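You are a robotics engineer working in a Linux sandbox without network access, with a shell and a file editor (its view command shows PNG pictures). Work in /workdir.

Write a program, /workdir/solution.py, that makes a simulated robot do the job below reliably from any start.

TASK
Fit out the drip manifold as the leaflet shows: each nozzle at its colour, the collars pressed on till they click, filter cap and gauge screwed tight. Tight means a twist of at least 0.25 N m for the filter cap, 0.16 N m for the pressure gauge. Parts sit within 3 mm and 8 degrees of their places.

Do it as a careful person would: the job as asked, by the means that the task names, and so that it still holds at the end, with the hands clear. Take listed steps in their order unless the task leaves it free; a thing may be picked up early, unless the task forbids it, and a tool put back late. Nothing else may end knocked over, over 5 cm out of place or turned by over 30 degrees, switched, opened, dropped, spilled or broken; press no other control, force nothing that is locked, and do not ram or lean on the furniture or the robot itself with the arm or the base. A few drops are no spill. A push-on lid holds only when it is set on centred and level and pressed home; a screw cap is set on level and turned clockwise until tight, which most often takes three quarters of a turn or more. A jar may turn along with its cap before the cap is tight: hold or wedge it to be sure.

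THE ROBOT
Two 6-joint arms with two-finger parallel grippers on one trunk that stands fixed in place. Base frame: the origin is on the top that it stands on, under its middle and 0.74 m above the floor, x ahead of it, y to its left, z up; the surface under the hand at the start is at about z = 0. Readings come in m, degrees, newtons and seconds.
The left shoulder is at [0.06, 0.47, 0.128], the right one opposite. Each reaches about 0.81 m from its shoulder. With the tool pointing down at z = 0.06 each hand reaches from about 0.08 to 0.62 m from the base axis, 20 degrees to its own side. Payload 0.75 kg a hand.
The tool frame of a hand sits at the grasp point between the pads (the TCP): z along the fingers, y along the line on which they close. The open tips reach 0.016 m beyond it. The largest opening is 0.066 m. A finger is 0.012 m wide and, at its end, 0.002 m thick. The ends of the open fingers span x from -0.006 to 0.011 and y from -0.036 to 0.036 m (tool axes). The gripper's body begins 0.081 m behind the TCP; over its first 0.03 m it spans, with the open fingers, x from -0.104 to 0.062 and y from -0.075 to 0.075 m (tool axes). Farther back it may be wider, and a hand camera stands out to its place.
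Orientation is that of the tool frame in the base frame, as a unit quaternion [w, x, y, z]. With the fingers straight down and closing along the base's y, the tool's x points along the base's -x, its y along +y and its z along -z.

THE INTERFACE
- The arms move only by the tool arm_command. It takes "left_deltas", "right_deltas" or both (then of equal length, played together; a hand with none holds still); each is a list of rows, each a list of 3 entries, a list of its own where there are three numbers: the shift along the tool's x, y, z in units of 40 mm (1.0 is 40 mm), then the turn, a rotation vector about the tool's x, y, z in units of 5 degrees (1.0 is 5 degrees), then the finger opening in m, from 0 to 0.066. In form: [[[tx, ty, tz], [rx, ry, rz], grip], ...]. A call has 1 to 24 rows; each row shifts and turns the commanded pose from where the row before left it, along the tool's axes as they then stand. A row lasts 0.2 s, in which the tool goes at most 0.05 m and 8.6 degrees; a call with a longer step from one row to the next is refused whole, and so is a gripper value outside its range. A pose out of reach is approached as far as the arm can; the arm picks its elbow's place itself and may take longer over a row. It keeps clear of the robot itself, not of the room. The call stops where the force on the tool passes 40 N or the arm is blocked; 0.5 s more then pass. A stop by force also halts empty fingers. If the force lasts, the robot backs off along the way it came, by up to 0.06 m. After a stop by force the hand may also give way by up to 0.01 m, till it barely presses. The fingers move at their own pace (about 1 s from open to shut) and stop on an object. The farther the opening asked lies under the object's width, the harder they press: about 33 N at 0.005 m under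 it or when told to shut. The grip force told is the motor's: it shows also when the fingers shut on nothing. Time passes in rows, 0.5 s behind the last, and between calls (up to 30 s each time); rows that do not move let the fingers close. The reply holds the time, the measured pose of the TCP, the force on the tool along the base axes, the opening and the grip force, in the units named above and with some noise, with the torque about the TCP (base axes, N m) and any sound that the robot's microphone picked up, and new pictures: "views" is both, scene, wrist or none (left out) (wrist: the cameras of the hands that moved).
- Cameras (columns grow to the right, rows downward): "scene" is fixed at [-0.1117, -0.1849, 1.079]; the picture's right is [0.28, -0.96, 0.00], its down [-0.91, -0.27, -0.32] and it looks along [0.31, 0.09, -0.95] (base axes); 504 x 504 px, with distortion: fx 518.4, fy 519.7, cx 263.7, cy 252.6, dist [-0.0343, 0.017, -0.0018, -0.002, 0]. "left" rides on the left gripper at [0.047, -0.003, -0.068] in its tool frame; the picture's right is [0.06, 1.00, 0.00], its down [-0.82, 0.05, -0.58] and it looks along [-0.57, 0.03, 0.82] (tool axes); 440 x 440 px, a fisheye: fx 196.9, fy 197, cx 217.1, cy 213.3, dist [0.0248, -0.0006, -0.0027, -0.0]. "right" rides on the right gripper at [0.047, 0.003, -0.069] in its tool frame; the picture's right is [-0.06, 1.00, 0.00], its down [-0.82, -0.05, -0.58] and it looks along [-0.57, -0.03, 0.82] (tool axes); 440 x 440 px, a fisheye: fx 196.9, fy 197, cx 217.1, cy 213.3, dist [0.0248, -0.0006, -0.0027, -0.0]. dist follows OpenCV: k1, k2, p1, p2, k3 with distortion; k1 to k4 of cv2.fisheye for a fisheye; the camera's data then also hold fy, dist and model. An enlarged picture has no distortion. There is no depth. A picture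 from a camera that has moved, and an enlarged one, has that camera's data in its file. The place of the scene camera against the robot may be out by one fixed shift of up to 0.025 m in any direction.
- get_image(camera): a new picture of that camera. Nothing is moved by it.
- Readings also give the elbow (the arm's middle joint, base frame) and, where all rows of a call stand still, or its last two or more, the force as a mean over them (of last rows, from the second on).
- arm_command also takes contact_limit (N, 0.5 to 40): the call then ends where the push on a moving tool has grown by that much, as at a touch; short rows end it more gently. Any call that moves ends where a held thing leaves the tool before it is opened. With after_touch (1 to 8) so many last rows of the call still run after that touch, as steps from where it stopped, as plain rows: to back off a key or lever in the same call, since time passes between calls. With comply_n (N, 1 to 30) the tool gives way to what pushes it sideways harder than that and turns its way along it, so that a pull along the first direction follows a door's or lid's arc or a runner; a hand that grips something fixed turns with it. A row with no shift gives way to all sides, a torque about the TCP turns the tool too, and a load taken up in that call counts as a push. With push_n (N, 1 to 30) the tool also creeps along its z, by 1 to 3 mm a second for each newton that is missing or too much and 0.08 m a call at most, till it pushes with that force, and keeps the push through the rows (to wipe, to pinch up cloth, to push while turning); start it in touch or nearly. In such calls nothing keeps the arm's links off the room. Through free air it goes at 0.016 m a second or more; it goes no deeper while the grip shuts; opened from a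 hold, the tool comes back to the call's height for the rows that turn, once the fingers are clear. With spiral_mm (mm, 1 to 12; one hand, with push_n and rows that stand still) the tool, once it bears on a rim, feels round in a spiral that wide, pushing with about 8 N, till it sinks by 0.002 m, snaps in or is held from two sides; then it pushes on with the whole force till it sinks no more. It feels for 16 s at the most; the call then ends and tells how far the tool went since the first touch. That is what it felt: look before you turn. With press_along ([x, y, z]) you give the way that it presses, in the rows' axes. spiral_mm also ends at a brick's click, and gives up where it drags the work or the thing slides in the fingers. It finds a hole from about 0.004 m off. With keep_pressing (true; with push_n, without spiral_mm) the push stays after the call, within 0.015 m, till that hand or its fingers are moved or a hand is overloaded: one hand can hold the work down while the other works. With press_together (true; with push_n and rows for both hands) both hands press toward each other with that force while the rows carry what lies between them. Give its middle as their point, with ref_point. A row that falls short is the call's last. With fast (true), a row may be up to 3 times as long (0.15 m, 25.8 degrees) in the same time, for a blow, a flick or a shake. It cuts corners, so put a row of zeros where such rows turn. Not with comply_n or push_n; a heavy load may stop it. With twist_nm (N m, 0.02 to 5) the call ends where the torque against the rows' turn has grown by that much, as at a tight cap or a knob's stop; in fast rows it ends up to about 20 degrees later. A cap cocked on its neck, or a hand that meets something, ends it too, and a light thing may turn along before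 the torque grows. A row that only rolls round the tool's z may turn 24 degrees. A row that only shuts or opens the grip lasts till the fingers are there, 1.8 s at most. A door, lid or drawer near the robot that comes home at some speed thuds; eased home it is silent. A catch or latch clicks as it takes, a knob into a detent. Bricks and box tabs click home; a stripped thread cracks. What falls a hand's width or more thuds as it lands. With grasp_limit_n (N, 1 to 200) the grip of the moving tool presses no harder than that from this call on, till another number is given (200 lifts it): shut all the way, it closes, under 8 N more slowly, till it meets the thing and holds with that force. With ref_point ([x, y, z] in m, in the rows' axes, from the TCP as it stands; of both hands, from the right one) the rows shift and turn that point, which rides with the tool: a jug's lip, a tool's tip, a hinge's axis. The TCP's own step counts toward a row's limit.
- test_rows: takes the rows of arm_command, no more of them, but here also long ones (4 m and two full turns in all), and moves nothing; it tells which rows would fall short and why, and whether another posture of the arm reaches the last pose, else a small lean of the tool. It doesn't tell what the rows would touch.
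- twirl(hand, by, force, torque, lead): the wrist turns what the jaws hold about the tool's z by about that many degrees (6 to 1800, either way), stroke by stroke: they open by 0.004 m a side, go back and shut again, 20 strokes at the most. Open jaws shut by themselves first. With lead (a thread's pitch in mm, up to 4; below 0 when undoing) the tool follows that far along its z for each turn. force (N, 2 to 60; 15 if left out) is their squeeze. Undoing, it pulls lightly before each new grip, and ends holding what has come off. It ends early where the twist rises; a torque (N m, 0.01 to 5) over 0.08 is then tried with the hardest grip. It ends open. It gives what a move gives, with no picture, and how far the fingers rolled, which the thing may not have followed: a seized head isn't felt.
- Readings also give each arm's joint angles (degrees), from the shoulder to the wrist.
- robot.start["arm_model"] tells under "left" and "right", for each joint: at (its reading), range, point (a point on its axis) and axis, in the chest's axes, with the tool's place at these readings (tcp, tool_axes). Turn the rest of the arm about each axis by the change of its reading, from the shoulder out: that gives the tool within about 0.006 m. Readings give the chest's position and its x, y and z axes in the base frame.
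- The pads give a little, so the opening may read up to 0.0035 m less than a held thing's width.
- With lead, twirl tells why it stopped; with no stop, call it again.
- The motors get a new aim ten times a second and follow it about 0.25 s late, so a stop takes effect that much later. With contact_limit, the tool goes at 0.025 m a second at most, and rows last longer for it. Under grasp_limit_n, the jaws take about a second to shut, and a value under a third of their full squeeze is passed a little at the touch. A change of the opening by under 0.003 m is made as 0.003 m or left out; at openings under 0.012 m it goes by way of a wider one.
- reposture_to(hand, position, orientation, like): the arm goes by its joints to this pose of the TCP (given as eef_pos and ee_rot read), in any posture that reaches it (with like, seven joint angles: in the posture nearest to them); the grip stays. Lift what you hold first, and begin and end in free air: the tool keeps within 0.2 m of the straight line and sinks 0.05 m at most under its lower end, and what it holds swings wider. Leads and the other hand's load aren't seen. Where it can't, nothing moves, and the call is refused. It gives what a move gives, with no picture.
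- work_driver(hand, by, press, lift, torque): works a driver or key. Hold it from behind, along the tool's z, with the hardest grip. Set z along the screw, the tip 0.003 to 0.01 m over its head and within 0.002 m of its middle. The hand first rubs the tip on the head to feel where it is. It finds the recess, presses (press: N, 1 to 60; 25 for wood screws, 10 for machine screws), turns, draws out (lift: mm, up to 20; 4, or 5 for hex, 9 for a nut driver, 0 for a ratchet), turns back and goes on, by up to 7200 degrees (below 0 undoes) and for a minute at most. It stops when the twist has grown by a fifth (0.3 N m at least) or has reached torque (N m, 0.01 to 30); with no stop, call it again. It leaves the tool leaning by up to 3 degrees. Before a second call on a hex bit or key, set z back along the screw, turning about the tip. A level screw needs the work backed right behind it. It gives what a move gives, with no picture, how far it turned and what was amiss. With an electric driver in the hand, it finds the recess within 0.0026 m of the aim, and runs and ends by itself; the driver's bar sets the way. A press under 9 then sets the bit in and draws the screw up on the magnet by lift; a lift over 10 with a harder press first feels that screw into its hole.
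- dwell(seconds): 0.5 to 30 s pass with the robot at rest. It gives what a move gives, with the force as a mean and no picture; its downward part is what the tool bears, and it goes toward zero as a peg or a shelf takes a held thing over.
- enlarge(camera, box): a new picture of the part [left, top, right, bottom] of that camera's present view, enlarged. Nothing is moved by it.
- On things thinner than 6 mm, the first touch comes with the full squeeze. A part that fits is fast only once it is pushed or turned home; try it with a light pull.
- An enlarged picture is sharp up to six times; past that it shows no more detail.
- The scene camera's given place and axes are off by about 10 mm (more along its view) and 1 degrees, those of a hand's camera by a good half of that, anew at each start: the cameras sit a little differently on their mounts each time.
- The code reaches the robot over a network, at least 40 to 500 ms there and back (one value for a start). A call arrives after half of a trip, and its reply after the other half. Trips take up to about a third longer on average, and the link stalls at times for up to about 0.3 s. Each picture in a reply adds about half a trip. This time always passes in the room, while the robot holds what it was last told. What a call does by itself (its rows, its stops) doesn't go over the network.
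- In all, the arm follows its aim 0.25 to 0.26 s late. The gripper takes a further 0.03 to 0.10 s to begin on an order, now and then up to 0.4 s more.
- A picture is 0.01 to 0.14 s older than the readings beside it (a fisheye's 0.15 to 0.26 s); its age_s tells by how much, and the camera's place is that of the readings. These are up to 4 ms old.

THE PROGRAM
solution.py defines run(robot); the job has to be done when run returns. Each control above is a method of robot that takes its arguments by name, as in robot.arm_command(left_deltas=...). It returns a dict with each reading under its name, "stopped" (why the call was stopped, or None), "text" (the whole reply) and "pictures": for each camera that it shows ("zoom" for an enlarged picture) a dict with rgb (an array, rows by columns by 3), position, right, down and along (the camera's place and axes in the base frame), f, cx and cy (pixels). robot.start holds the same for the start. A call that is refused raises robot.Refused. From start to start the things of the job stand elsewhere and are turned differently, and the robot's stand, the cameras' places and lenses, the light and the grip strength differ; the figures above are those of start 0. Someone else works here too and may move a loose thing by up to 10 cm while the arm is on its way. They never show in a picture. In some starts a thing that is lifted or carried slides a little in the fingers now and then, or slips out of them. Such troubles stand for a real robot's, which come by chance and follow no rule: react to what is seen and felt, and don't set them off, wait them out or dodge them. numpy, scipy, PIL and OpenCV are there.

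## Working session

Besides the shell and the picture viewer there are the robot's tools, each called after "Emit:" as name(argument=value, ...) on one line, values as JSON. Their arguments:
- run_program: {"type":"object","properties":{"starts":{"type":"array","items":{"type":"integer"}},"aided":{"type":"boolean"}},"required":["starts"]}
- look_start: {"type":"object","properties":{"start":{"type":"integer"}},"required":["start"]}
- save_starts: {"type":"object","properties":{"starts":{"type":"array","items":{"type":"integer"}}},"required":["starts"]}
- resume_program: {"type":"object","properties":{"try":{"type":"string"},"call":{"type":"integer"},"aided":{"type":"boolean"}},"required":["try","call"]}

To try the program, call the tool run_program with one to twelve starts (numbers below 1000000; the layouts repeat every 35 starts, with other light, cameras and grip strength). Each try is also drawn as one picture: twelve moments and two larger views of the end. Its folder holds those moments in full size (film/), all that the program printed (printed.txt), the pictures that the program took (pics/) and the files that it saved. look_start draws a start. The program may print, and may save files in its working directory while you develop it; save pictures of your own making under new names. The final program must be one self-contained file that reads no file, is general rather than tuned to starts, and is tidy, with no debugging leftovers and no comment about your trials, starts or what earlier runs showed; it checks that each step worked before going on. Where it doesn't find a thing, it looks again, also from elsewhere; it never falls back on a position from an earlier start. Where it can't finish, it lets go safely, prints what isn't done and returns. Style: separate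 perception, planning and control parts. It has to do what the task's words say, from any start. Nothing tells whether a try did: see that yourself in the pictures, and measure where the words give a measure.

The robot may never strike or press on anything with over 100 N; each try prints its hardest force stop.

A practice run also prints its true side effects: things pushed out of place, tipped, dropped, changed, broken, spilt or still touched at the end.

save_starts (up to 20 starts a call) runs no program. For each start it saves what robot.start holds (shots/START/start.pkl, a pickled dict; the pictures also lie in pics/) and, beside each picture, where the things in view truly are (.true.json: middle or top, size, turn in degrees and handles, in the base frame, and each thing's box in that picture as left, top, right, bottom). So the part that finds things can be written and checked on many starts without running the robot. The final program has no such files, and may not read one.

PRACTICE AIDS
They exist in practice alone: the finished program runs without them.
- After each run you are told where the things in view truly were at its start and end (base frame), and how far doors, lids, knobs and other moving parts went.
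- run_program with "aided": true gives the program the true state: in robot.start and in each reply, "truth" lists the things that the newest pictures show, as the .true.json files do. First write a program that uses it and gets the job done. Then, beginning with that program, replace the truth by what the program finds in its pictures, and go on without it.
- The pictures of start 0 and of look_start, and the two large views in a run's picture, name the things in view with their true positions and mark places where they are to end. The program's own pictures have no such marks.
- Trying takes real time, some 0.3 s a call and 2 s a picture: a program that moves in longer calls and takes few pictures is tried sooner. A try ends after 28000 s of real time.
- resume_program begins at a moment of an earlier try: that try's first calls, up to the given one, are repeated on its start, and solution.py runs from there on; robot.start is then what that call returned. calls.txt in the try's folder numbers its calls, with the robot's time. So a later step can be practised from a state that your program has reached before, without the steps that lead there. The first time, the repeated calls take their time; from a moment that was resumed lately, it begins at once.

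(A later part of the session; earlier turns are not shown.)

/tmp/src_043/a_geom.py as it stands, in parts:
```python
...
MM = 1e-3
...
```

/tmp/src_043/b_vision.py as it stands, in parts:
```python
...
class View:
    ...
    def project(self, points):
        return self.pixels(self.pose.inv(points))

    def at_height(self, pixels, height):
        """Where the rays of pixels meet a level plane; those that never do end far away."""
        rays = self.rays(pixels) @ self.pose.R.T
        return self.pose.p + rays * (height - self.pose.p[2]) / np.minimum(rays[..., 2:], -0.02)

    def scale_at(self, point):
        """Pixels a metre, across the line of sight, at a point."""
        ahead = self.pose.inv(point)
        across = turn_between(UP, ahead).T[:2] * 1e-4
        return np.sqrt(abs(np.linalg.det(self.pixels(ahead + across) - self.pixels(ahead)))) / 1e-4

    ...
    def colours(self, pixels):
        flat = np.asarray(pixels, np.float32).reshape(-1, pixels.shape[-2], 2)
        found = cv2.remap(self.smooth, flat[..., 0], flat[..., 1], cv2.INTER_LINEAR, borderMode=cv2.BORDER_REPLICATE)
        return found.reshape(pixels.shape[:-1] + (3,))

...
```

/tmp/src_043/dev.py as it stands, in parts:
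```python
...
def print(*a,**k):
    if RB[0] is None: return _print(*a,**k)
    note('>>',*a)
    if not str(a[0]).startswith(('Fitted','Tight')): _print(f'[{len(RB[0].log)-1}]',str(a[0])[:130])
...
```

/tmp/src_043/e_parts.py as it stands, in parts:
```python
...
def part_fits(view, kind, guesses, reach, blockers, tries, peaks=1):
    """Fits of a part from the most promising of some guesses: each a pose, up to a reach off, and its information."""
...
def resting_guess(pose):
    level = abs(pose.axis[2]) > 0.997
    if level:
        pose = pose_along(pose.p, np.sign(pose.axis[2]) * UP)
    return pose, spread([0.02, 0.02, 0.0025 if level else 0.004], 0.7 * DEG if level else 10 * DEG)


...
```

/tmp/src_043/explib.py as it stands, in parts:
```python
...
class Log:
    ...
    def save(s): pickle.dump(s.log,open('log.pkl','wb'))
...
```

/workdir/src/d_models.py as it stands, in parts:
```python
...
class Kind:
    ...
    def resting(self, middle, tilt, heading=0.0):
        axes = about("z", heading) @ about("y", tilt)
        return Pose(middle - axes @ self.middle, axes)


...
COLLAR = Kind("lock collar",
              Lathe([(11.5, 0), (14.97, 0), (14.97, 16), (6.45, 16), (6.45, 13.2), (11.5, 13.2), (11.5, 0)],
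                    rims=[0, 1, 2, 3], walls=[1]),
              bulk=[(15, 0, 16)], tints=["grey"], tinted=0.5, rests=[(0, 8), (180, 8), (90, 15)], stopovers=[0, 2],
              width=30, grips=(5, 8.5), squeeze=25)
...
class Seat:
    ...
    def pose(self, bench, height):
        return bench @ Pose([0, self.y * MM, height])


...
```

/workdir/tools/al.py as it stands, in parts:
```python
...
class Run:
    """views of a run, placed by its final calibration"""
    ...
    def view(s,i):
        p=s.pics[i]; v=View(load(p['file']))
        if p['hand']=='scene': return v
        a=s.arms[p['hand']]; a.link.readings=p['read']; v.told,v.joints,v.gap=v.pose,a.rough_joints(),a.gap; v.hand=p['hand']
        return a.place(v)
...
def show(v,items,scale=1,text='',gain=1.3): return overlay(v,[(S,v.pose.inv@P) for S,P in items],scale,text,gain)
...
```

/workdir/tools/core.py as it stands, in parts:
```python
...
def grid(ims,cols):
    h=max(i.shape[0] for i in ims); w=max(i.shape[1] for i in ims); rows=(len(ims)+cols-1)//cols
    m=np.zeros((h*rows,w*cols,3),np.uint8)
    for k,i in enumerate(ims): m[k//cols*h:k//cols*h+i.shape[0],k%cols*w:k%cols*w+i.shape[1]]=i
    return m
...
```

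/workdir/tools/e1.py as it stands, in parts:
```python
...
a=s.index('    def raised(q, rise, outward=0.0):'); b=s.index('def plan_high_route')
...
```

Emit:
run_program(starts=[24,26,28,29], aided=true)

```text
start 24: the program ran to its end; ended at 1215 s after 618 calls; force stops 0; side effects: none; picture: runs/043_start24/film.png
truly, at the start (base frame, m): green nozzle middle [0.161, -0.245, 0.026], turned 177.0 degrees; red nozzle middle [0.203, -0.275, 0.026], turned -165.0 degrees; red nozzle middle [0.345, -0.313, 0.029], turned -90.0 degrees; yellow nozzle middle [0.157, -0.353, 0.026], turned 170.0 degrees; green nozzle middle [0.395, -0.381, 0.026], turned -5.0 degrees; yellow nozzle middle [0.381, -0.454, 0.026], turned 168.0 degrees; filter screen middle [0.388, 0.035, 0.031], turned -69.0 degrees; sealing ring middle [0.35, 0.399, 0.019], turned -109.0 degrees; lock collar middle [0.41, -0.087, 0.008], turned -129.0 degrees; lock collar middle [0.41, -0.163, 0.008], turned -65.0 degrees; lock collar middle [0.463, -0.218, 0.008], turned 179.0 degrees; lock collar middle [0.486, -0.27, 0.008], turned 156.0 degrees; lock collar middle [0.482, -0.328, 0.008], turned -87.0 degrees; lock collar middle [0.44, -0.424, 0.008], turned -77.0 degrees; filter cap middle [0.198, 0.317, 0.024], turned -53.0 degrees; pressure gauge middle [0.286, 0.278, 0.018], turned 19.0 degrees
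truly, at the end (base frame, m): green nozzle middle [0.31, 0.024, 0.087], turned 34.0 degrees; red nozzle middle [0.31, -0.022, 0.087], turned 146.0 degrees; red nozzle middle [0.31, -0.068, 0.087], turned -56.0 degrees; yellow nozzle middle [0.31, -0.113, 0.087], turned 149.0 degrees; green nozzle middle [0.31, -0.159, 0.087], turned 34.0 degrees; yellow nozzle middle [0.31, -0.205, 0.087], turned -138.0 degrees; filter screen middle [0.309, 0.165, 0.085], turned -69.0 degrees; sealing ring middle [0.311, 0.165, 0.078], turned -151.0 degrees; lock collar middle [0.31, 0.025, 0.073], turned 143.0 degrees; lock collar middle [0.31, -0.021, 0.073], turned -45.0 degrees; lock collar middle [0.31, -0.067, 0.073], turned -151.0 degrees; lock collar middle [0.31, -0.113, 0.073], turned -172.0 degrees; lock collar middle [0.31, -0.159, 0.073], turned -57.0 degrees; lock collar middle [0.31, -0.205, 0.073], turned -37.0 degrees; filter cap middle [0.31, 0.165, 0.104], turned -53.0 degrees; pressure gauge middle [0.31, 0.088, 0.083], turned -79.0 degrees
[618] The manifold is fitted out.

start 26: the program ran to its end; ended at 1366 s after 620 calls; force stops 0; side effects: none; picture: runs/043_start26/film.png
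truly, at the start (base frame, m): green nozzle middle [0.295, -0.355, 0.029], turned -90.0 degrees; red nozzle middle [0.182, -0.286, 0.026], turned 37.0 degrees; red nozzle middle [0.345, -0.313, 0.029], turned -90.0 degrees; yellow nozzle middle [0.172, -0.395, 0.026], turned -123.0 degrees; green nozzle middle [0.408, -0.351, 0.026], turned -57.0 degrees; yellow nozzle middle [0.425, -0.454, 0.026], turned 31.0 degrees; filter screen middle [0.161, 0.329, 0.031], turned 21.0 degrees; sealing ring middle [0.4, 0.368, 0.019], turned -79.0 degrees; lock collar middle [0.411, -0.043, 0.008], turned -102.0 degrees; lock collar middle [0.412, -0.096, 0.008], turned 166.0 degrees; lock collar middle [0.43, -0.2, 0.008], turned -68.0 degrees; lock collar middle [0.535, -0.265, 0.008], turned -61.0 degrees; lock collar middle [0.465, -0.31, 0.008], turned 137.0 degrees; lock collar middle [0.521, -0.519, 0.008], turned 172.0 degrees; filter cap middle [0.249, 0.33, 0.024], turned 143.0 degrees; pressure gauge middle [0.514, 0.287, 0.017], turned -121.0 degrees
truly, at the end (base frame, m): green nozzle middle [0.31, -0.159, 0.087], turned -56.0 degrees; red nozzle middle [0.31, -0.021, 0.087], turned -34.0 degrees; red nozzle middle [0.31, -0.068, 0.087], turned -56.0 degrees; yellow nozzle middle [0.31, -0.113, 0.087], turned -78.0 degrees; green nozzle middle [0.31, 0.025, 0.087], turned -11.0 degrees; yellow nozzle middle [0.31, -0.205, 0.087], turned 79.0 degrees; filter screen middle [0.31, 0.165, 0.085], turned 21.0 degrees; sealing ring middle [0.309, 0.165, 0.078], turned -118.0 degrees; lock collar middle [0.31, 0.025, 0.073], turned -88.0 degrees; lock collar middle [0.31, -0.021, 0.073], turned -173.0 degrees; lock collar middle [0.31, -0.067, 0.073], turned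 -86.0 degrees; lock collar middle [0.31, -0.113, 0.073], turned -40.0 degrees; lock collar middle [0.31, -0.159, 0.073], turned 169.0 degrees; lock collar middle [0.31, -0.205, 0.073], turned -135.0 degrees; filter cap middle [0.31, 0.165, 0.104], turned 104.0 degrees; pressure gauge middle [0.31, 0.088, 0.083], turned -151.0 degrees
[620] The manifold is fitted out.

start 28: the program ran to its end; ended at 5030 s after 2152 calls; force stops 34, the hardest at 47 N; side effects: none; picture: runs/043_start28/film.png
truly, at the start (base frame, m): green nozzle middle [0.206, -0.366, 0.029], turned -92.0 degrees; red nozzle middle [0.208, -0.324, 0.029], turned -92.0 degrees; red nozzle middle [0.258, -0.326, 0.029], turned -92.0 degrees; yellow nozzle middle [0.392, -0.389, 0.026], turned 40.0 degrees; green nozzle middle [0.317, -0.314, 0.026], turned 147.0 degrees; yellow nozzle middle [0.483, -0.306, 0.026], turned 107.0 degrees; filter screen middle [0.239, -0.039, 0.031], turned -55.0 degrees; sealing ring middle [0.451, 0.354, 0.019], turned -100.0 degrees; lock collar middle [0.442, 0.001, 0.008], turned -85.0 degrees; lock collar middle [0.422, -0.076, 0.008], turned -86.0 degrees; lock collar middle [0.448, -0.184, 0.008], turned 157.0 degrees; lock collar middle [0.402, -0.253, 0.008], turned -123.0 degrees; lock collar middle [0.562, -0.308, 0.008], turned -122.0 degrees; lock collar middle [0.527, -0.397, 0.008], turned -121.0 degrees; filter cap middle [0.201, 0.278, 0.024], turned 66.0 degrees; pressure gauge middle [0.415, 0.149, 0.017], turned -118.0 degrees
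truly, at the end (base frame, m): green nozzle middle [0.31, -0.159, 0.087], turned -68.0 degrees; red nozzle middle [0.31, -0.021, 0.087], turned 34.0 degrees; red nozzle middle [0.31, -0.067, 0.087], turned -62.0 degrees; yellow nozzle middle [0.31, -0.205, 0.087], turned 79.0 degrees; green nozzle middle [0.31, 0.025, 0.087], turned -57.0 degrees; yellow nozzle middle [0.31, -0.113, 0.087], turned 137.0 degrees; lock collar middle [0.31, 0.025, 0.073], turned -72.0 degrees; lock collar middle [0.31, -0.205, 0.073], turned -66.0 degrees; lock collar middle [0.31, -0.021, 0.073], turned 169.0 degrees; lock collar middle [0.31, -0.067, 0.073], turned -91.0 degrees; lock collar middle [0.31, -0.113, 0.073], turned -121.0 degrees; lock collar middle [0.31, -0.159, 0.073], turned -79.0 degrees; filter cap middle [0.31, 0.165, 0.104], turned 68.0 degrees; pressure gauge middle [0.31, 0.088, 0.083], turned -138.0 degrees; parts board middle [0.445, 0.319, 0.009], turned -100.0 degrees; nozzle block middle [0.23, -0.369, 0.008], turned -90.0 degrees
[457] Trying again: stopped in row 7 (right hand): the held thing left the tool; the commanded pose is now the measured one
[529] Trying again: the lock collar at outlet 2 does not go on
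[600] Trying again: the lock collar at outlet 2 does not go on
[612] Trying again: a lock collar lies otherwise than it seemed to
[734] Trying again: a lock collar lies otherwise than it seemed to
[1028] Trying again: the lock collar at outlet 6 does not sit as it should
[1178] Trying again: the lock collar at outlet 6 does not sit as it should
[1335] Trying again: the lock collar at outlet 6 does not sit as it should
[1397] Trying again: the lock collar at outlet 6 does not go on
[1410] Trying again: a lock collar lies otherwise than it seemed to
[1413] Trying again: a lock collar lies otherwise than it seemed to
[1738] Trying again: the lock collar at outlet 6 does not sit as it should
[1894] Trying again: the lock collar at outlet 6 does not sit as it should
[2069] Trying again: the lock collar at outlet 6 does not sit as it should
[2072] Trying again: a lock collar is no longer where it was
[2152] The manifold is fitted out.

start 29: the program ran to its end; ended at 1625 s after 683 calls; force stops 0; side effects: none; picture: runs/043_start29/film.png
truly, at the start (base frame, m): green nozzle middle [0.234, -0.44, 0.029], turned -70.0 degrees; red nozzle middle [0.223, -0.252, 0.026], turned 89.0 degrees; red nozzle middle [0.356, -0.317, 0.026], turned -34.0 degrees; yellow nozzle middle [0.248, -0.48, 0.029], turned -70.0 degrees; green nozzle middle [0.281, -0.423, 0.029], turned -70.0 degrees; yellow nozzle middle [0.391, -0.433, 0.026], turned -23.0 degrees; filter screen middle [0.455, -0.026, 0.031], turned 23.0 degrees; sealing ring middle [0.37, 0.346, 0.019], turned -101.0 degrees; lock collar middle [0.448, -0.146, 0.008], turned -178.0 degrees; lock collar middle [0.44, -0.235, 0.008], turned 54.0 degrees; lock collar middle [0.537, -0.287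, 0.008], turned 166.0 degrees; lock collar middle [0.419, -0.337, 0.008], turned 14.0 degrees; lock collar middle [0.473, -0.445, 0.008], turned -28.0 degrees; lock collar middle [0.337, -0.546, 0.008], turned -63.0 degrees; filter cap middle [0.249, 0.362, 0.024], turned 57.0 degrees; pressure gauge middle [0.472, 0.225, 0.017], turned -119.0 degrees
truly, at the end (base frame, m): green nozzle middle [0.31, -0.209, 0.087], turned -37.0 degrees; red nozzle middle [0.31, -0.071, 0.087], turned 89.0 degrees; red nozzle middle [0.31, -0.117, 0.087], turned -1.0 degrees; yellow nozzle middle [0.31, -0.255, 0.087], turned -32.0 degrees; green nozzle middle [0.31, -0.025, 0.087], turned -14.0 degrees; yellow nozzle middle [0.31, -0.164, 0.087], turned 11.0 degrees; filter screen middle [0.31, 0.115, 0.085], turned -119.0 degrees; sealing ring middle [0.31, 0.116, 0.078], turned -128.0 degrees; lock collar middle [0.31, -0.025, 0.073], turned -154.0 degrees; lock collar middle [0.31, -0.071, 0.073], turned 86.0 degrees; lock collar middle [0.31, -0.117, 0.073], turned 169.0 degrees; lock collar middle [0.31, -0.163, 0.073], turned 46.0 degrees; lock collar middle [0.31, -0.209, 0.073], turned 20.0 degrees; lock collar middle [0.31, -0.255, 0.073], turned -8.0 degrees; filter cap middle [0.31, 0.115, 0.104], turned 36.0 degrees; pressure gauge middle [0.31, 0.038, 0.083], turned 156.0 degrees
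[148] Trying again: the filter screen does not go on
[166] Trying again: a filter screen lies otherwise than it seemed to
[683] The manifold is fitted out.
```

```bash
cd /workdir; awk -F'[][]' '$2>=440 && $2<=860' runs/043_start28/trace.txt | grep -v "fits\|known" | cut -c1-200 | head -150
```

```text
[440] sink 32.9(1.6,-1) 30.5(0.5,-1) 27.4(0.5,-0) 23.1(1.5,-0) 15.4(0.8,-0) 8.6(1.4,-2) 6.1(0.9,3) 6.0(0.9,2) 5.9(0.9,4) o2.3(0.5,-2) 1.1(0.4,-2) -0.3(0.4,-1)
[441] press 16 [-1.3 -2.2 15. ] [309.85  28.11  65.03]
[443] !! snap None
[443] press 26 [ 0.   0.5 26.5] [309.92  28.03  64.24]
[447] on seat 0.81 112 [0.03 0.19 0.41 0.84 0.04 0.  ]
[447] >> Fitted: lock collar at outlet 1
[447] == lock collar at outlet 2 right [421.09 -73.45   7.59] 0.32 lean 0.00
[449] recognise lock collar 0.79 [421.87 -72.64   7.44] 0.18
[453] pick miss [-0.57  1.05 -0.21] [48. 45. 61. -0. 75. -2.]
[455] gap 28.80 23.1
[457] !! thud stopped in row 7 (right hand): the held thing left the tool; the commanded pose is now the measured one
[457] >> Trying again: stopped in row 7 (right hand): the held thing left the tool; the commanded pose is now the measured one
[463] recognise lock collar 0.63 [386.38 -36.91   7.69] 0.10
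[463] == lock collar at outlet 2 right [386.38 -36.91   7.69] 0.10 lean 0.00
[465] recognise lock collar 0.69 [385.44 -37.44   7.18] 0.05
[468] pick miss [-0.07 -0.24  0.7 ] [53. 45. 61. -0. 74. 62.]
[470] gap 28.50 25.2
[473] held 0.73 82 [ -3.99  -0.33   5.95  -0.05 -26.04  -0.01]
[475] held 0.57 85 [-0.11 -0.1  -0.04  0.16 -0.6   0.08]
[475] bench 0.50 255 [ 0.42 -0.24  0.4 ]
[494] sink 36.1(0.6,-1) 32.9(0.6,-1) 28.9(0.3,-0) 24.6(0.7,2) 24.5(1.6,10) o20.3(0.9,0) 19.4(0.6,3) 19.1(0.8,10) o18.6(0.8,1) o18.6(0.8,3) o18.4(0.7,1)
[499] held 0.66 83 [0.67 0.01 0.04 0.13 3.1  0.06]
[499] bench 0.34 129 [-0.29 -0.63 -0.02]
[512] sink 34.8(0.4,2) 31.5(1.2,1) 27.7(0.9,1) 24.1(0.6,2) 18.5(1.0,1) 18.3(1.2,9) o18.3(1.3,5) o18.3(1.1,5) o18.6(1.5,7) o18.7(1.1,5)
[516] held 0.53 81 [-0.04 -0.    0.08  0.07  0.26  0.03]
[516] bench 0.62 252 [ 0.1  -0.13  0.03]
[528] sink 33.3(0.3,2) 27.0(0.9,-0) 24.1(0.4,2) 18.8(1.1,-1) 18.7(0.6,8) o19.2(1.0,1) o18.5(0.7,3) o18.6(1.0,6) o18.8(1.0,7)
[529] >> Trying again: the lock collar at outlet 2 does not go on
[532] held 0.74 83 [-0.67  0.06 -0.04 -0.14 -0.7  -0.06]
[536] sink 5.4(0.4,-1) 0.4(0.4,0)
[539] == lock collar at outlet 2 right [170.93 -27.8    8.39] 0.83 lean 0.00
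[541] recognise lock collar 0.66 [169.76 -27.29   7.45] 0.19
[544] pick miss [-0.55 -0.11 -0.05] [76. 29. 90.  0. 61. 15.]
[546] gap 28.20 23.3
[549] held 0.69 81 [ -5.69  -0.33   5.37  -0.29 -29.77  -0.08]
[552] held 0.68 82 [ 0.56 -0.1   0.    0.23  1.88  0.13]
[552] bench 0.50 184 [ 0.22 -0.94 -0.54]
[567] sink 35.5(0.6,-0) 32.7(0.5,-0) 28.9(0.9,0) 26.7(1.3,1) 27.0(2.1,5) 26.8(2.3,8) o21.8(0.1,1) 20.6(1.9,6) o20.5(1.8,5) o20.5(1.6,1) o20.5(1.8,5)
[570] held 0.71 83 [-0.45  0.14  0.58 -0.25  3.94 -0.12]
[570] bench 0.46 133 [-0.31 -0.83  1.25]
[582] sink 31.9(1.0,0) 28.3(1.0,1) 25.0(1.0,1) 22.1(0.9,-0) 18.2(0.9,2) 17.8(1.5,6) o17.8(1.2,3) o17.9(1.0,4) o18.1(0.5,3) o18.1(0.5,3)
[585] held 0.62 83 [0.14 0.01 0.09 0.01 0.62 0.01]
[585] bench 0.42 253 [-0.21 -0.77 -0.16]
[599] sink 33.1(1.5,-0) 31.1(0.3,-2) 30.7(0.5,-2) 29.8(1.4,-0) o28.5(0.3,-2) 29.4(0.8,-2) 29.1(1.3,-0) o29.1(0.5,-0) o29.3(0.6,-1) o31.6(0.7,-2) 30.6(1.0,-2)
[600] >> Trying again: the lock collar at outlet 2 does not go on
[602] held 0.61 83 [-0.14 -0.05  0.03  0.08 -0.34  0.03]
[607] sink 6.7(1.8,0) 1.5(2.4,2) -1.2(1.1,1)
[610] == lock collar at outlet 2 right [171.46  -7.9    6.84] 0.37 lean 0.00
[612] recognise lock collar 0.69 [167.91  -6.37   7.29] 179.66
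[612] >> Trying again: a lock collar lies otherwise than it seemed to
[613] == lock collar at outlet 2 right [ 448.21 -180.74    7.78] 0.22 lean 0.00
[615] recognise lock collar 0.87 [ 449.73 -180.32    7.9 ] 0.22
[621] pick miss [-0.22  0.41  2.42] [ 37.  34.  82.  -0.  65. -54.]
[623] gap 28.80 24.7
[626] held 0.78 108 [-0.42 -0.64  0.44 -0.17 -0.35 -0.  ]
[626] bench 0.54 233 [-0.39 -0.49 -0.16]
[635] sink 30.9(0.4,-0) 25.6(0.9,-2) 19.0(0.5,-2) 13.9(0.6,-0) 9.7(1.4,-1) 4.0(0.5,-1) 0.5(0.5,-2)
[636] press 16 [-2.3 -4.1 13.7] [310.63 -17.55  65.55]
[638] !! snap None
[638] press 26 [-0.2 -0.8 24.8] [310.4  -17.86  64.43]
[642] on seat 0.83 113 [-0.12 -0.2   0.4   0.31  0.56  0.  ]
[642] >> Fitted: lock collar at outlet 2
[642] == lock collar at outlet 3 right [ 402.89 -249.73    8.61] 0.48 lean 0.00
[644] recognise lock collar 0.84 [ 404.29 -249.06    8.32] 0.32
[649] pick miss [1.1  0.57 0.36] [ 33.  21. 103.   0.  56. -38.]
[651] gap 28.50 25.2
[654] held 0.68 111 [ 0.16 -0.5   0.2  -0.88 -0.03 -0.  ]
[654] bench 0.47 256 [-0.52 -0.34 -0.19]
[667] sink 33.5(2.2,-1) 31.0(0.4,-1) 28.1(0.2,-1) 24.2(0.1,-1) 18.4(0.8,-0) 12.9(0.5,-0) 8.5(1.1,-1) 4.0(1.0,-2) 2.0(0.2,-1) 0.4(0.5,-1)
[668] press 16 [-1.4 -2.5 14.5] [310.46 -63.64  65.66]
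[670] !! snap None
[670] press 26 [ 0.5 -0.1 24.1] [310.78 -63.88  64.55]
[674] on seat 0.84 111 [-0.16 -0.08  0.39  0.39  0.52 -0.  ]
[674] >> Fitted: lock collar at outlet 3
[674] == lock collar at outlet 4 right [ 563.45 -303.44    7.94] 0.27 lean 0.00
[677] recognise lock collar 0.77 [ 565.59 -302.47    8.25] 0.29
[680] pick miss [ 0.28 -0.12 -0.15] [18. 42. 65. -0. 72. 78.]
[682] gap 29.10 23.3
[685] held 0.83 112 [ 0.92 -0.58  0.31 -0.25 -0.5  -0.  ]
[685] bench 0.64 274 [0.22 0.12 0.35]
[697] sink 36.1(0.4,2) 32.2(0.3,1) 28.2(0.9,-0) 23.7(1.0,1) 15.7(0.3,2) 8.3(1.0,1) 0.9(1.2,0) -0.3(1.1,3)
[698] !! snap None
[698] press 16 [-0.5 -0.8 17.9] [ 309.82 -109.5    64.79]
[702] on seat 0.79 114 [ 0.21 -0.07 -0.1  -0.4  -0.34  0.  ]
[702] >> Fitted: lock collar at outlet 4
[702] == lock collar at outlet 5 right [ 528.63 -392.45    8.18] 0.18 lean 0.00
[704] recognise lock collar 0.78 [ 531.1  -391.95    8.28] 0.33
[707] pick miss [ 0.69 -0.6   0.1 ] [ 9. 32. 85.  0. 64. 99.]
[709] gap 29.10 23.6
[712] held 0.88 115 [ 1.01 -0.66  0.25  0.11 -0.3   0.  ]
[712] bench 0.65 219 [ 0.48 -0.05  0.29]
[725] sink 35.0(1.1,2) 30.3(1.0,0) 26.0(1.5,-1) 21.9(1.2,1) 16.6(0.9,1) 10.1(1.2,-0) 5.0(0.3,6) 0.3(1.0,5)
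[726] press 16 [-0.1  1.4 17. ] [ 310.29 -155.87   64.93]
[728] !! snap None
[728] press 26 [ 2.4  2.9 18.1] [ 310.28 -155.98   58.35]
[732] on seat 0.81 110 [ 0.01  0.54  0.27 -0.35 -0.16  0.  ]
[732] >> Fitted: lock collar at outlet 5
[732] == None right [167.91  -6.37   7.29] 179.66 lean 144.00
[734] recognise lock collar 0.67 [167.92  -5.32   8.15] 0.44
[734] >> Trying again: a lock collar lies otherwise than it seemed to
[738] recognise lock collar 0.69 [168.71  -5.29   8.12] 179.79
[748] recognise lock collar 0.64 [168.6   -6.55   8.07] 179.81
[752] recognise lock collar
[753] recognise lock collar
[756] recognise lock collar
[757] recognise lock collar
[758] recognise lock collar
[759] recognise lock collar
[760] recognise lock collar
[763] recognise lock collar
[764] recognise lock collar
[765] recognise lock collar
[768] recognise lock collar 0.67 [166.5   -5.41   7.59] 179.86
[769] recognise lock collar
[770] recognise lock collar
[771] recognise lock collar
[772] recognise lock collar
[773] recognise lock collar
[777] recognise lock collar
[778] recognise lock collar
[779] recognise lock collar
[780] recognise lock collar
[781] recognise lock collar
[782] recognise lock collar
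[785] recognise lock collar 0.69 [167.68  -5.29   8.07] 0.21
[786] recognise lock collar
[787] recognise lock collar
[791] recognise lock collar
[792] recognise lock collar
[793] recognise lock collar
[794] recognise lock collar
[795] recognise lock collar
[796] recognise lock collar
[797] recognise lock collar
[801] recognise lock collar
[802] recognise lock collar
[803] recognise lock collar
[804] recognise lock collar
[805] recognise lock collar
[808] recognise lock collar
[809] recognise lock collar
[810] recognise lock collar
[811] recognise lock collar
[812] recognise lock collar
[821] recognise lock collar 0.78 [168.58  -4.71   8.09] 179.88
[822] recognise lock collar
[823] recognise lock collar
[827] recognise lock collar
[828] recognise lock collar
[829] recognise lock collar
```

```bash
cd /workdir/tools && cat > s8.py <<'EOF'
# s8.py run calls... : plain zoom pictures
exec(open('al.py').read())
R=Run(sys.argv[1]); ims=[]
for call in sys.argv[2:]:
    i=next(i for i,p in enumerate(R.pics) if p['call']==int(call)); v=R.view(i); v.hidden[:]=False
    ims.append(cv2.resize(show(v,[],1,call),(330,330)))
save('../v/a.png',grid(ims,4))
EOF
python s8.py 043_start28 449 463 465 473 541 549 612 615 734 738 821 626; grep "fits" ../runs/043_start28/trace.txt | awk -F'[][]' '$2==449||$2==463||$2==465||$2==541||$2==612||$2==615||$2==734||$2==738||$2==821'
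```

```text
[449] fits lock collar 0.79/0 0.78/0 0.20/0
[463] fits lock collar 0.63/0 0.60/0 0.24/0
[463] fits lock collar 0.63/0 0.60/0 0.59/180
[465] fits lock collar 0.68/0 0.68/0 0.31/0
[465] fits lock collar 0.69/0 0.68/0 0.66/180
[541] fits lock collar 0.65/0 0.65/0 0.26/0
[541] fits lock collar 0.66/0 0.66/0 0.61/180
[612] fits lock collar 0.64/0 0.64/0 0.26/0
[612] fits lock collar 0.69/180 0.67/180 0.64/0
[615] fits lock collar 0.87/0 0.87/0 0.16/0
[734] fits lock collar 0.55/180 0.53/180 0.27/180
[734] fits lock collar 0.67/0 0.66/0 0.54/180
[738] fits lock collar 0.40/0 0.37/0 0.22/0
[738] fits lock collar 0.69/180 0.68/180 0.40/0
[821] fits lock collar 0.68/0 0.64/0 0.31/0
[821] fits lock collar 0.78/180 0.77/180 0.37/97
```

View /workdir/v/a.png

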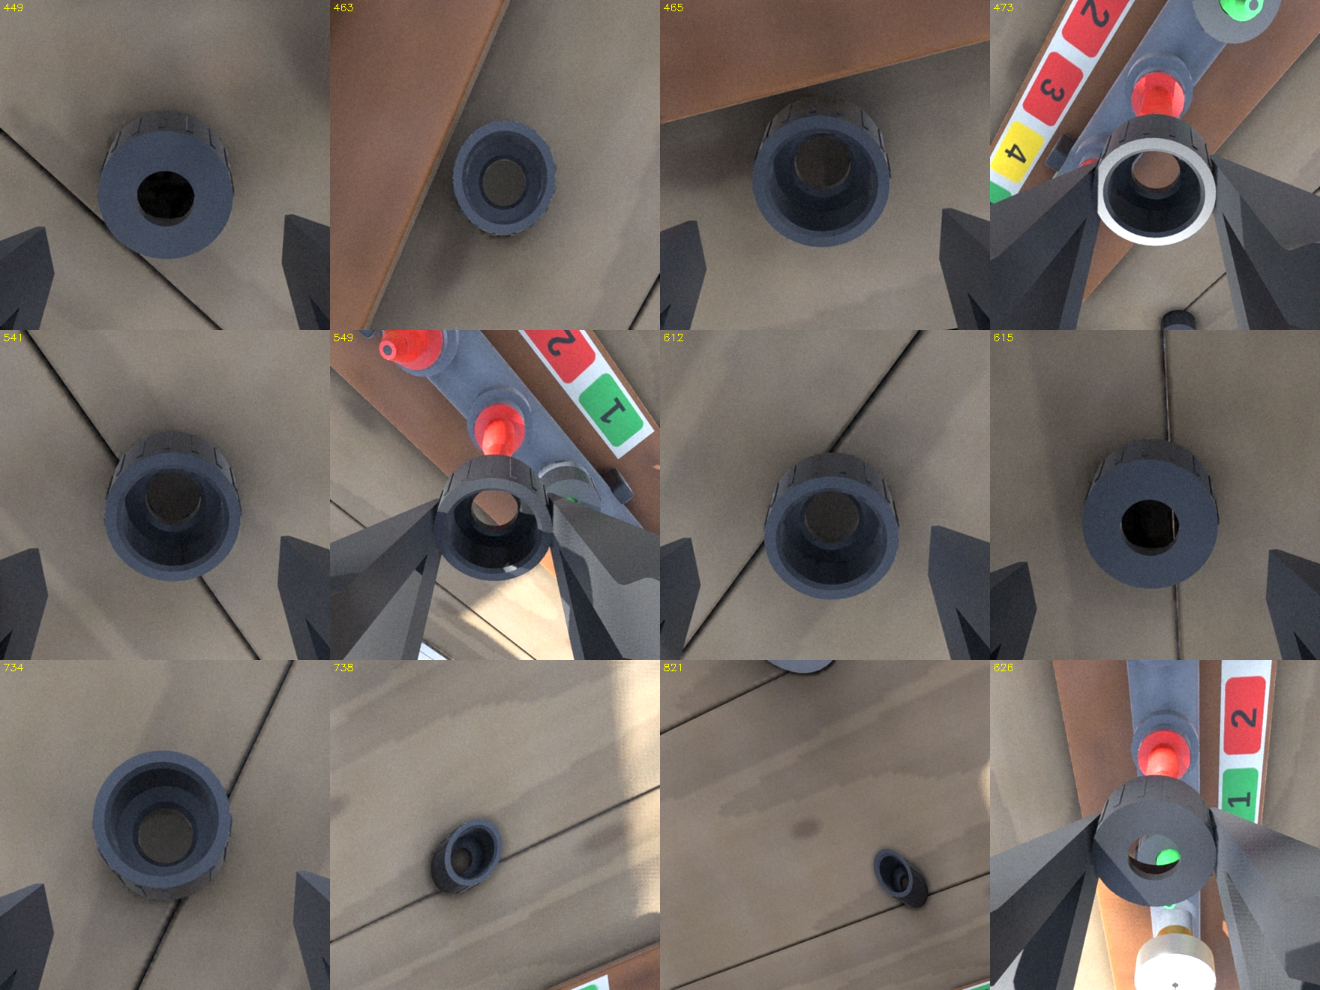

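```bash
cd /workdir/tools && cat > s9.py <<'EOF'
exec(open('al.py').read())
note=lambda *a:None
R=Run('043_start28'); c=R.cell; ims=[]
for call in (465,541,612,734,463,738):
    i=next(i for i,p in enumerate(R.pics) if p['call']==call); v=R.view(i); mid=np.array(v.rgb.shape[1::-1])/2; point=v.at_height(mid,.008)
    f=max(part_fits(v,COLLAR,[resting_guess(COLLAR.resting(point,np.pi))],.018,(),5,3),key=lambda f:f.support)
    print(call,round(f.support,2),f.count,(f.pose(COLLAR.middle)/MM).round(1))
    # radial edge strength on planes of the collar
    for z in (0,13.2,16):
        rs=np.arange(4,16.1,.25); a=np.linspace(0,2*np.pi,72,endpoint=False); P=np.stack([np.outer(np.cos(a),rs),np.outer(np.sin(a),rs),np.full((72,len(rs)),z)],-1)*MM
        col=v.colours(v.project(f.pose(P))); g=np.linalg.norm(np.diff(col,axis=1),axis=-1); m=np.median(g,axis=0); k=np.argsort(-m)[:4]
        print('   z',z,[(float(rs[j]+.125),round(float(m[j]),1)) for j in sorted(k)])
    im=show(v,[(COLLAR.shape,f.pose)],2,str(call),2.5); u=(v.project(f.pose(COLLAR.middle))*2).astype(int); h=int(.021*v.scale_at(point)*2)
    ims.append(cv2.resize(im[max(0,u[1]-h):u[1]+h,max(0,u[0]-h):u[0]+h],(440,440)))
save('../v/a.png',grid(ims,3))
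EOF
python s9.py
```

```text
465 0.66 160 [385.4 -37.4   7.3]
   z 0 [(11.125, 8.1), (12.375, 12.5), (14.875, 18.8), (15.125, 12.2)]
   z 13.2 [(6.375, 4.1), (6.625, 5.1), (11.875, 3.6), (15.625, 3.5)]
   z 16 [(6.375, 6.0), (6.625, 6.3), (6.875, 3.7), (15.125, 3.5)]
541 0.61 159 [169.7 -27.3   7.6]
   z 0 [(12.375, 12.7), (12.625, 7.0), (14.875, 14.7), (15.125, 12.2)]
   z 13.2 [(6.375, 4.6), (6.625, 5.6), (8.375, 3.3), (15.625, 3.9)]
   z 16 [(6.375, 6.2), (6.625, 7.5), (7.375, 3.7), (15.125, 3.6)]
612 0.68 160 [167.9  -6.4   7.3]
   z 0 [(12.375, 14.0), (12.625, 9.9), (14.875, 18.3), (15.125, 13.7)]
   z 13.2 [(6.375, 3.8), (6.625, 6.4), (6.875, 3.7), (15.875, 3.7)]
   z 16 [(6.375, 4.2), (6.625, 5.3), (14.875, 3.9), (15.125, 3.7)]
734 0.54 158 [167.9  -5.3   8. ]
   z 0 [(12.375, 21.3), (12.625, 12.7), (14.875, 18.5), (15.125, 14.4)]
   z 13.2 [(6.375, 6.3), (6.625, 12.3), (7.625, 7.6), (7.875, 5.4)]
   z 16 [(6.125, 4.8), (6.875, 5.6), (7.125, 6.6), (7.375, 4.8)]
463 0.59 148 [386.3 -36.9   7.5]
   z 0 [(12.375, 19.1), (12.625, 13.4), (14.875, 10.3), (15.125, 11.0)]
   z 13.2 [(6.375, 8.1), (6.625, 12.4), (7.625, 10.9), (7.875, 9.5)]
   z 16 [(6.375, 7.7), (6.625, 8.1), (6.875, 7.0), (7.625, 8.2)]
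738 0.67 162 [168.7  -5.2   8. ]
   z 0 [(11.125, 7.2), (12.125, 9.5), (12.375, 11.4), (12.625, 9.1)]
   z 13.2 [(6.125, 4.1), (6.375, 5.5), (6.625, 4.2), (15.875, 4.4)]
   z 16 [(14.625, 4.5), (14.875, 4.2), (15.125, 4.5), (15.375, 4.2)]
```

View /workdir/v/a.png

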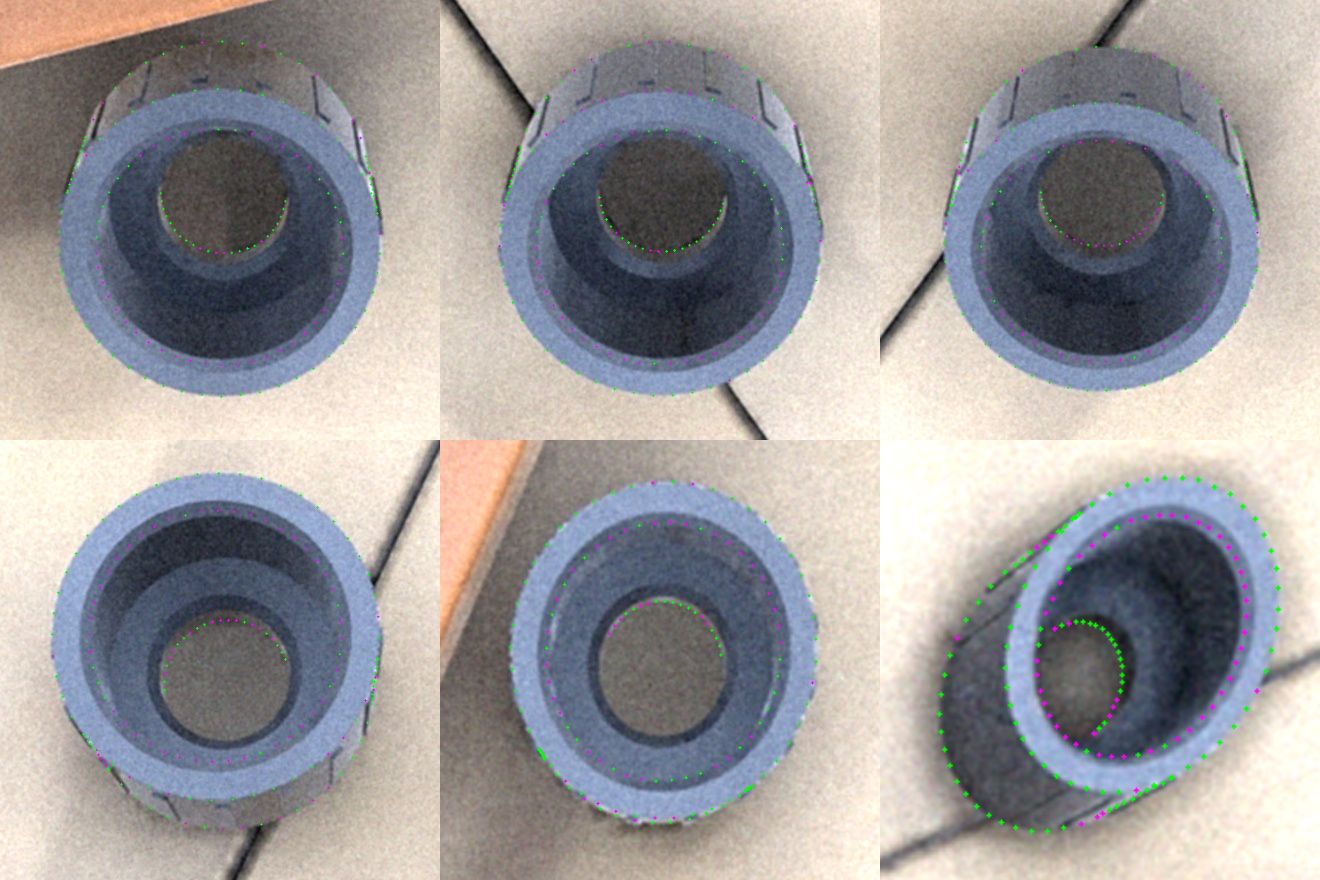

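```bash
cd /workdir && awk -F'[][]' '$2>=900' runs/043_start28/trace.txt | grep -v "fits\|known\|recognise lock collar$" | cut -c1-170 | awk 'NR<62 || NR>250' | head -130
```

```text
[900] sink 33.2(1.2,-1) 29.4(0.6,-1) 26.3(0.5,0) 22.4(0.4,-1) 16.1(1.1,-1) 10.2(0.9,3) 9.8(1.1,12) o9.8(1.2,3) o9.9(1.2,3) o9.9(1.2,2) o9.9(1.2,3)
[903] on seat 0.76 105 [ 0.94  0.59 11.61 -0.16  0.27 -0.  ]
[913] sink 33.7(1.1,-1) 29.7(1.2,0) 25.6(1.0,0) 20.9(1.9,1) 13.7(1.0,0) 10.3(1.6,7) 10.3(1.7,15)
[914] press 18 [-2.5 -4.2 26.7] [ 312.66 -200.36   92.78]
[916] press 28 [-2.5 -4.9 37.5] [ 312.66 -200.3    92.66]
[918] !! None stopped in row 13 (right hand): the force on the tool passed its limit at 42 N (the readings are from after th
[918] press 36 [-1.4 -1.7  5.8] [ 312.45 -200.14   92.89]
[922] on seat 0.73 110 [ 0.72  0.5  12.02  0.14  0.22  0.01]
[931] sink 32.9(0.5,-1) 29.4(0.7,-1) 24.2(0.2,-2) 17.7(1.0,-1) 10.5(0.8,2) 10.3(2.4,13)
[932] press 18 [-1.6 -2.6 22.4] [ 314.93 -202.44   92.5 ]
[934] press 28 [-2.9 -2.  29.4] [ 315.68 -203.05   92.29]
[936] !! None stopped in row 14 (right hand): the force on the tool passed its limit at 41 N (the readings are from after th
[936] press 36 [-2.6 -0.1  3.1] [ 316.2  -203.07   92.6 ]
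[940] on seat 0.83 112 [ 0.84 -0.69 12.08 -0.17  0.05  0.  ]
[955] sink 34.8(0.7,0) 30.1(1.6,-2) 26.1(0.6,-1) 22.2(0.3,-1) 15.1(0.6,-1) 10.7(1.2,4) 10.7(1.8,14)
[956] press 18 [-3.2 -2.2 19.6] [ 313.5  -201.41   93.34]
[958] press 28 [-1.  -1.5 31.4] [ 313.61 -201.5    93.25]
[960] !! None stopped in row 14 (right hand): the force on the tool passed its limit at 40 N (the readings are from after th
[960] press 36 [-1.2 -1.9  5.6] [ 313.81 -201.41   93.46]
[964] on seat 0.78 111 [ 0.84 -0.43 12.15 -0.06  0.04 -0.  ]
[980] sink 34.7(0.4,0) 31.5(0.5,-2) 27.9(1.0,0) 23.9(0.5,-1) 16.9(0.7,1) 10.7(1.2,5) 10.3(4.6,12)
[981] press 18 [-2.  -3.1 20.5] [ 314.92 -197.52   92.93]
[983] press 28 [-2.3 -2.7 31.1] [ 315.14 -197.11   92.93]
[985] !! None stopped in row 14 (right hand): the force on the tool passed its limit at 42 N (the readings are from after th
[985] press 36 [-0.8 -1.4  3.5] [ 315.58 -196.66   92.95]
[989] on seat 0.76 105 [ 0.97  0.3  12.14  0.22  0.19 -0.  ]
[1000] sink 34.9(0.4,0) 30.4(0.2,0) 26.5(1.0,2) 22.7(0.7,2) 16.2(0.3,0) 10.3(0.6,8) 10.4(0.6,15)
[1001] press 18 [-1.7 -2.7 24.3] [ 311.91 -201.25   92.9 ]
[1003] !! None stopped in row 12 (right hand): the force on the tool passed its limit at 41 N (the readings are from after th
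[1003] press 28 [-0.9 -1.8  7.5] [ 311.88 -201.17   93.03]
[1005] !! None stopped in row 14 (right hand): the force on the tool passed its limit at 41 N (the readings are from after th
[1005] press 36 [-0.7 -2.6  5.8] [ 311.96 -201.05   93.04]
[1009] on seat 0.78 116 [ 0.48  0.21 12.16  0.2   0.06 -0.  ]
[1020] sink 35.5(0.3,1) 31.3(0.8,0) 27.4(1.0,0) 23.4(0.6,0) 16.1(0.6,0) 10.5(0.9,6) 10.4(0.9,15)
[1021] press 18 [-4.2 -3.6 22.5] [ 312.62 -201.44   92.94]
[1023] press 28 [-4.  -3.1 39.8] [ 312.61 -201.45   92.83]
[1025] press 36 [-0.9 -0.7  0. ] [ 315.35 -199.39  102.7 ]
[1028] >> Trying again: the lock collar at outlet 6 does not sit as it should
[1029] == lock collar at outlet 6 right [ 312.25 -201.66   85.1 ] 0.20 lean 0.00
[1031] recognise lock collar 0.79 [ 312.83 -201.35   85.18] 0.20
[1034] pick miss [-0.92  0.4  -0.23] [ 47.   7. 106.  -0.  66.  -3.]
[1036] gap 28.20 24.2
[1039] held 0.66 116 [ 1.67 -0.46  0.3  -0.78 -0.36 -0.  ]
[1039] bench 0.47 216 [-0.03 -0.02  0.07]
[1055] sink 33.3(0.2,0) 29.7(0.4,1) 25.7(1.2,-1) 22.4(0.7,1) 16.6(0.6,1) 10.1(0.3,2) 10.0(1.3,12) o10.0(0.9,4) o10.0(1.3,5) o10.0(1.3,5) o10.0(1.1,4)
[1058] on seat 0.70 108 [-0.03  1.08 12.5   0.79  0.57  0.  ]
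[1068] sink 33.0(0.5,2) 28.5(0.2,1) 24.1(0.6,0) 16.5(0.7,0) 10.6(0.4,6) 10.6(0.9,14)
[1069] press 18 [-3.9 -2.5 20.5] [ 313.56 -203.38   92.91]
[1071] press 28 [-2.9 -1.1 37.7] [ 314.02 -203.77   92.96]
[1073] !! None stopped in row 13 (right hand): the force on the tool passed its limit at 44 N (the readings are from after th
[1073] press 36 [-0.7 -1.   3. ] [ 314.08 -203.9    92.93]
[1077] on seat 0.70 116 [ 0.61  0.45 12.41  1.02 -0.07 -0.  ]
[1089] sink 33.1(0.6,2) 30.4(0.2,1) 28.5(0.7,2) 26.6(1.1,2) 23.7(0.8,2) 18.0(0.9,2) 12.0(1.0,1) 10.5(1.5,11)
[1090] press 18 [ 0.1 -1.3 19.6] [ 311.01 -200.47   93.11]
[1092] press 28 [-0.6 -1.3 32.7] [ 311.06 -200.51   93.03]
[1094] !! None stopped in row 14 (right hand): the force on the tool passed its limit at 42 N (the readings are from after th
[1094] press 36 [-1.4 -2.7  5.6] [ 311.   -200.48   93.23]
[1098] on seat 0.80 108 [ 0.84  0.92 12.26  0.26 -0.39 -0.  ]
[1109] sink 33.1(0.3,-0) 29.5(0.9,-0) 25.8(1.0,1) 21.5(0.6,0) 14.3(0.9,1) 10.4(1.1,9) 10.3(1.1,14)
[1110] press 18 [-2.5 -2.5 20.1] [ 313.28 -201.09   92.66]
[1112] press 28 [-1.2 -1.2 32.3] [ 314.48 -200.19   92.61]
[1891] press 36 [-0.5 -0.4  5.6] [ 312.66 -200.95   93.17]
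[1894] >> Trying again: the lock collar at outlet 6 does not sit as it should
[1895] == lock collar at outlet 6 right [ 312.79 -200.92   84.88] 0.50 lean 0.00
[1897] recognise lock collar 0.69 [ 313.24 -200.87   84.9 ] 0.23
[1900] pick miss [-0.41  0.02 -1.26] [ 47.   7. 108.   0.  66. 147.]
[1902] gap 28.20 25.0
[1905] held 0.66 83 [ -6.22  -0.5    5.86   0.21 -25.76   0.05]
[1907] held 0.66 83 [ 0.25 -0.07 -0.43  0.46  0.31  0.22]
[1907] bench 0.61 127 [ 0.95 -0.33  0.36]
[1918] sink 33.8(0.2,-1) 29.9(0.2,-1) 25.8(0.8,1) 21.6(0.7,-0) 19.6(0.7,10) o19.1(1.2,2) o19.0(1.2,7) o19.0(1.2,3) o18.7(1.3,5)
[1921] held 0.61 82 [-0.3  -0.02  0.12  0.02  1.25  0.01]
[1921] bench 0.60 123 [-0.16  0.73  0.13]
[1937] sink 33.9(0.4,-1) 30.2(0.7,0) 26.1(1.5,-1) 22.0(0.5,-0) 17.9(0.3,9) 14.7(0.1,2) 9.7(0.1,2) 6.6(0.5,7) 6.6(0.4,11) o6.6(0.1,0) o6.5(0.6,2) o6.4(0.6,8) o6.2(0.2,4)
[1940] on seat 0.74 79 [ 0.61  0.06 12.27 -0.49 -0.59 -0.  ]
[1950] sink 32.5(0.4,-1) 29.5(0.9,1) 26.9(0.8,0) 23.8(0.4,0) 17.1(0.2,-0) 10.8(0.1,4) 10.6(0.8,14)
[1951] press 18 [-3.1 -3.5 26.7] [ 312.58 -200.86   92.73]
[1953] press 28 [-2.2 -3.  39.7] [ 312.96 -200.74   92.62]
[1955] !! None stopped in row 14 (right hand): the force on the tool passed its limit at 41 N (the readings are from after th
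[1955] press 36 [-0.3 -1.3  5.8] [ 313.22 -200.89   92.92]
[1959] on seat 0.75 111 [ 0.54  0.33 12.1  -0.02  0.41  0.01]
[1970] sink 32.8(0.3,1) 28.8(0.6,1) 25.4(0.7,2) 21.6(1.0,1) 15.5(0.3,2) 10.7(0.6,5) 10.6(0.8,14)
[1971] press 18 [-2.7 -1.4 20.8] [ 311.46 -200.57   93.19]
[1973] press 28 [-2.3 -2.6 30.9] [ 311.51 -200.62   93.11]
[1975] !! None stopped in row 13 (right hand): the force on the tool passed its limit at 44 N (the readings are from after th
[1975] press 36 [-1.3 -1.7  6.6] [ 311.42 -200.63   93.3 ]
[1979] on seat 0.77 109 [ 0.84 -0.03 12.26 -0.12  0.25 -0.  ]
[1993] sink 35.0(0.9,1) 30.4(0.3,-0) 26.8(1.3,-0) 24.6(1.0,1) 21.9(1.3,-0) 16.5(0.7,1) 10.9(0.9,-0) 10.9(0.1,13)
[1994] press 18 [-0.1 -1.9 21.7] [ 311.11 -201.44   93.53]
[1996] press 28 [-3.6 -3.6 28.3] [ 309.46 -202.05   93.33]
[1998] press 36 [-2.5 -1.9 39.2] [ 306.44 -202.81   92.07]
[2002] on seat 0.78 112 [-0.5  -0.35 12.27 -0.35  0.3  -0.  ]
[2015] sink 43.4(1.2,1) 39.3(0.2,-0) 35.5(1.3,0) 32.6(0.4,-0) 29.1(0.3,-1) 24.7(0.6,0) 19.7(0.5,-1) 13.0(1.0,-0) 10.5(0.9,11) 10.1(4.3,6)
[2016] press 18 [-1.8 -1.8 18.8] [ 316.49 -200.63   92.63]
[2018] press 28 [-3.1 -2.9 33.6] [ 316.83 -200.58   92.5 ]
[2020] !! None stopped in row 14 (right hand): the force on the tool passed its limit at 40 N (the readings are from after th
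[2020] press 36 [-1.3 -1.2  2.4] [ 316.76 -200.41   92.49]
[2024] on seat 0.73 112 [ 0.76 -0.27 12.23 -0.18  0.88 -0.  ]
[2038] sink 31.8(0.6,1) 28.6(0.8,1) 24.2(0.5,0) 18.2(0.6,1) 12.2(0.4,2) 9.8(3.7,10) 9.5(4.3,12)
[2039] press 18 [ 0.3 -1.7 22.1] [ 315.98 -199.7    92.07]
[2041] !! None stopped in row 6 (right hand): the force on the tool passed its limit at 40 N (the readings are from after the
[2041] press 28 [-0.8 -1.7  1.9] [ 316.22 -199.27   92.48]
[2043] press 36 [-3.5 -2.2 36.4] [ 317.07 -199.39   92.47]
[2047] on seat 0.72 113 [ 1.29 -0.62 12.15 -0.    0.61  0.  ]
[2061] sink 34.4(1.4,1) 30.9(1.3,2) 26.0(1.3,0) 21.3(1.4,0) 14.1(0.9,1) 10.5(0.7,7) 10.4(0.8,15)
[2062] press 18 [-1.2 -0.2 16.6] [ 312.35 -201.46   89.42]
[2064] press 28 [-2.5 -0.7 31.3] [ 312.33 -201.54   89.22]
[2066] !! None stopped in row 14 (right hand): the force on the tool passed its limit at 40 N (the readings are from after th
[2066] press 36 [-0.9 -1.3  1.8] [ 312.14 -201.89   88.81]
[2069] >> Trying again: the lock collar at outlet 6 does not sit as it should
[2070] == lock collar at outlet 6 right [ 312.96 -201.92   85.05] 0.61 lean 0.00
[2072] >> Trying again: a lock collar is no longer where it was
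[2123] recognise lock collar 0.76 [172.93  -5.32   8.45] 0.16
[2123] survey 1 missing [('sealing ring', None), ('filter cap', None), ('filter screen', None), ('nozzle', 'green'), ('nozzle', 'red'), ('nozzle', 'yellow'), ('lock colla
[2123] == lock collar at outlet 6 right [172.93  -5.32   8.45] 0.16 lean 0.00
[2125] recognise lock collar 0.85 [172.71  -4.22   7.76] 0.30
[2129] pick miss [ 0.8   0.17 -0.46] [ 76.  32.  85.   0.  63. 146.]
[2131] gap 28.80 24.8
[2134] held 0.81 112 [-0.32 -0.62  0.02  0.11 -1.13  0.  ]
[2134] bench 0.65 173 [ 0.52 -0.3   0.28]
[2145] sink 33.1(0.4,0) 29.6(0.4,0) 26.5(0.3,0) 23.8(0.3,1) 17.4(1.2,0) 11.4(1.1,2) 7.1(1.2,3) 1.3(1.9,1) -0.3(1.9,3)
[2146] !! snap None
[2146] press 16 [ 1.  -0.4 14.3] [ 311.18 -200.35   64.66]
[2150] on seat 0.81 109 [ 0.54  0.03  0.59 -0.45  0.23 -0.  ]
[2150] >> Fitted: lock collar at outlet 6
[2152] >> The manifold is fitted out.
[2152] cpu 499.05
```

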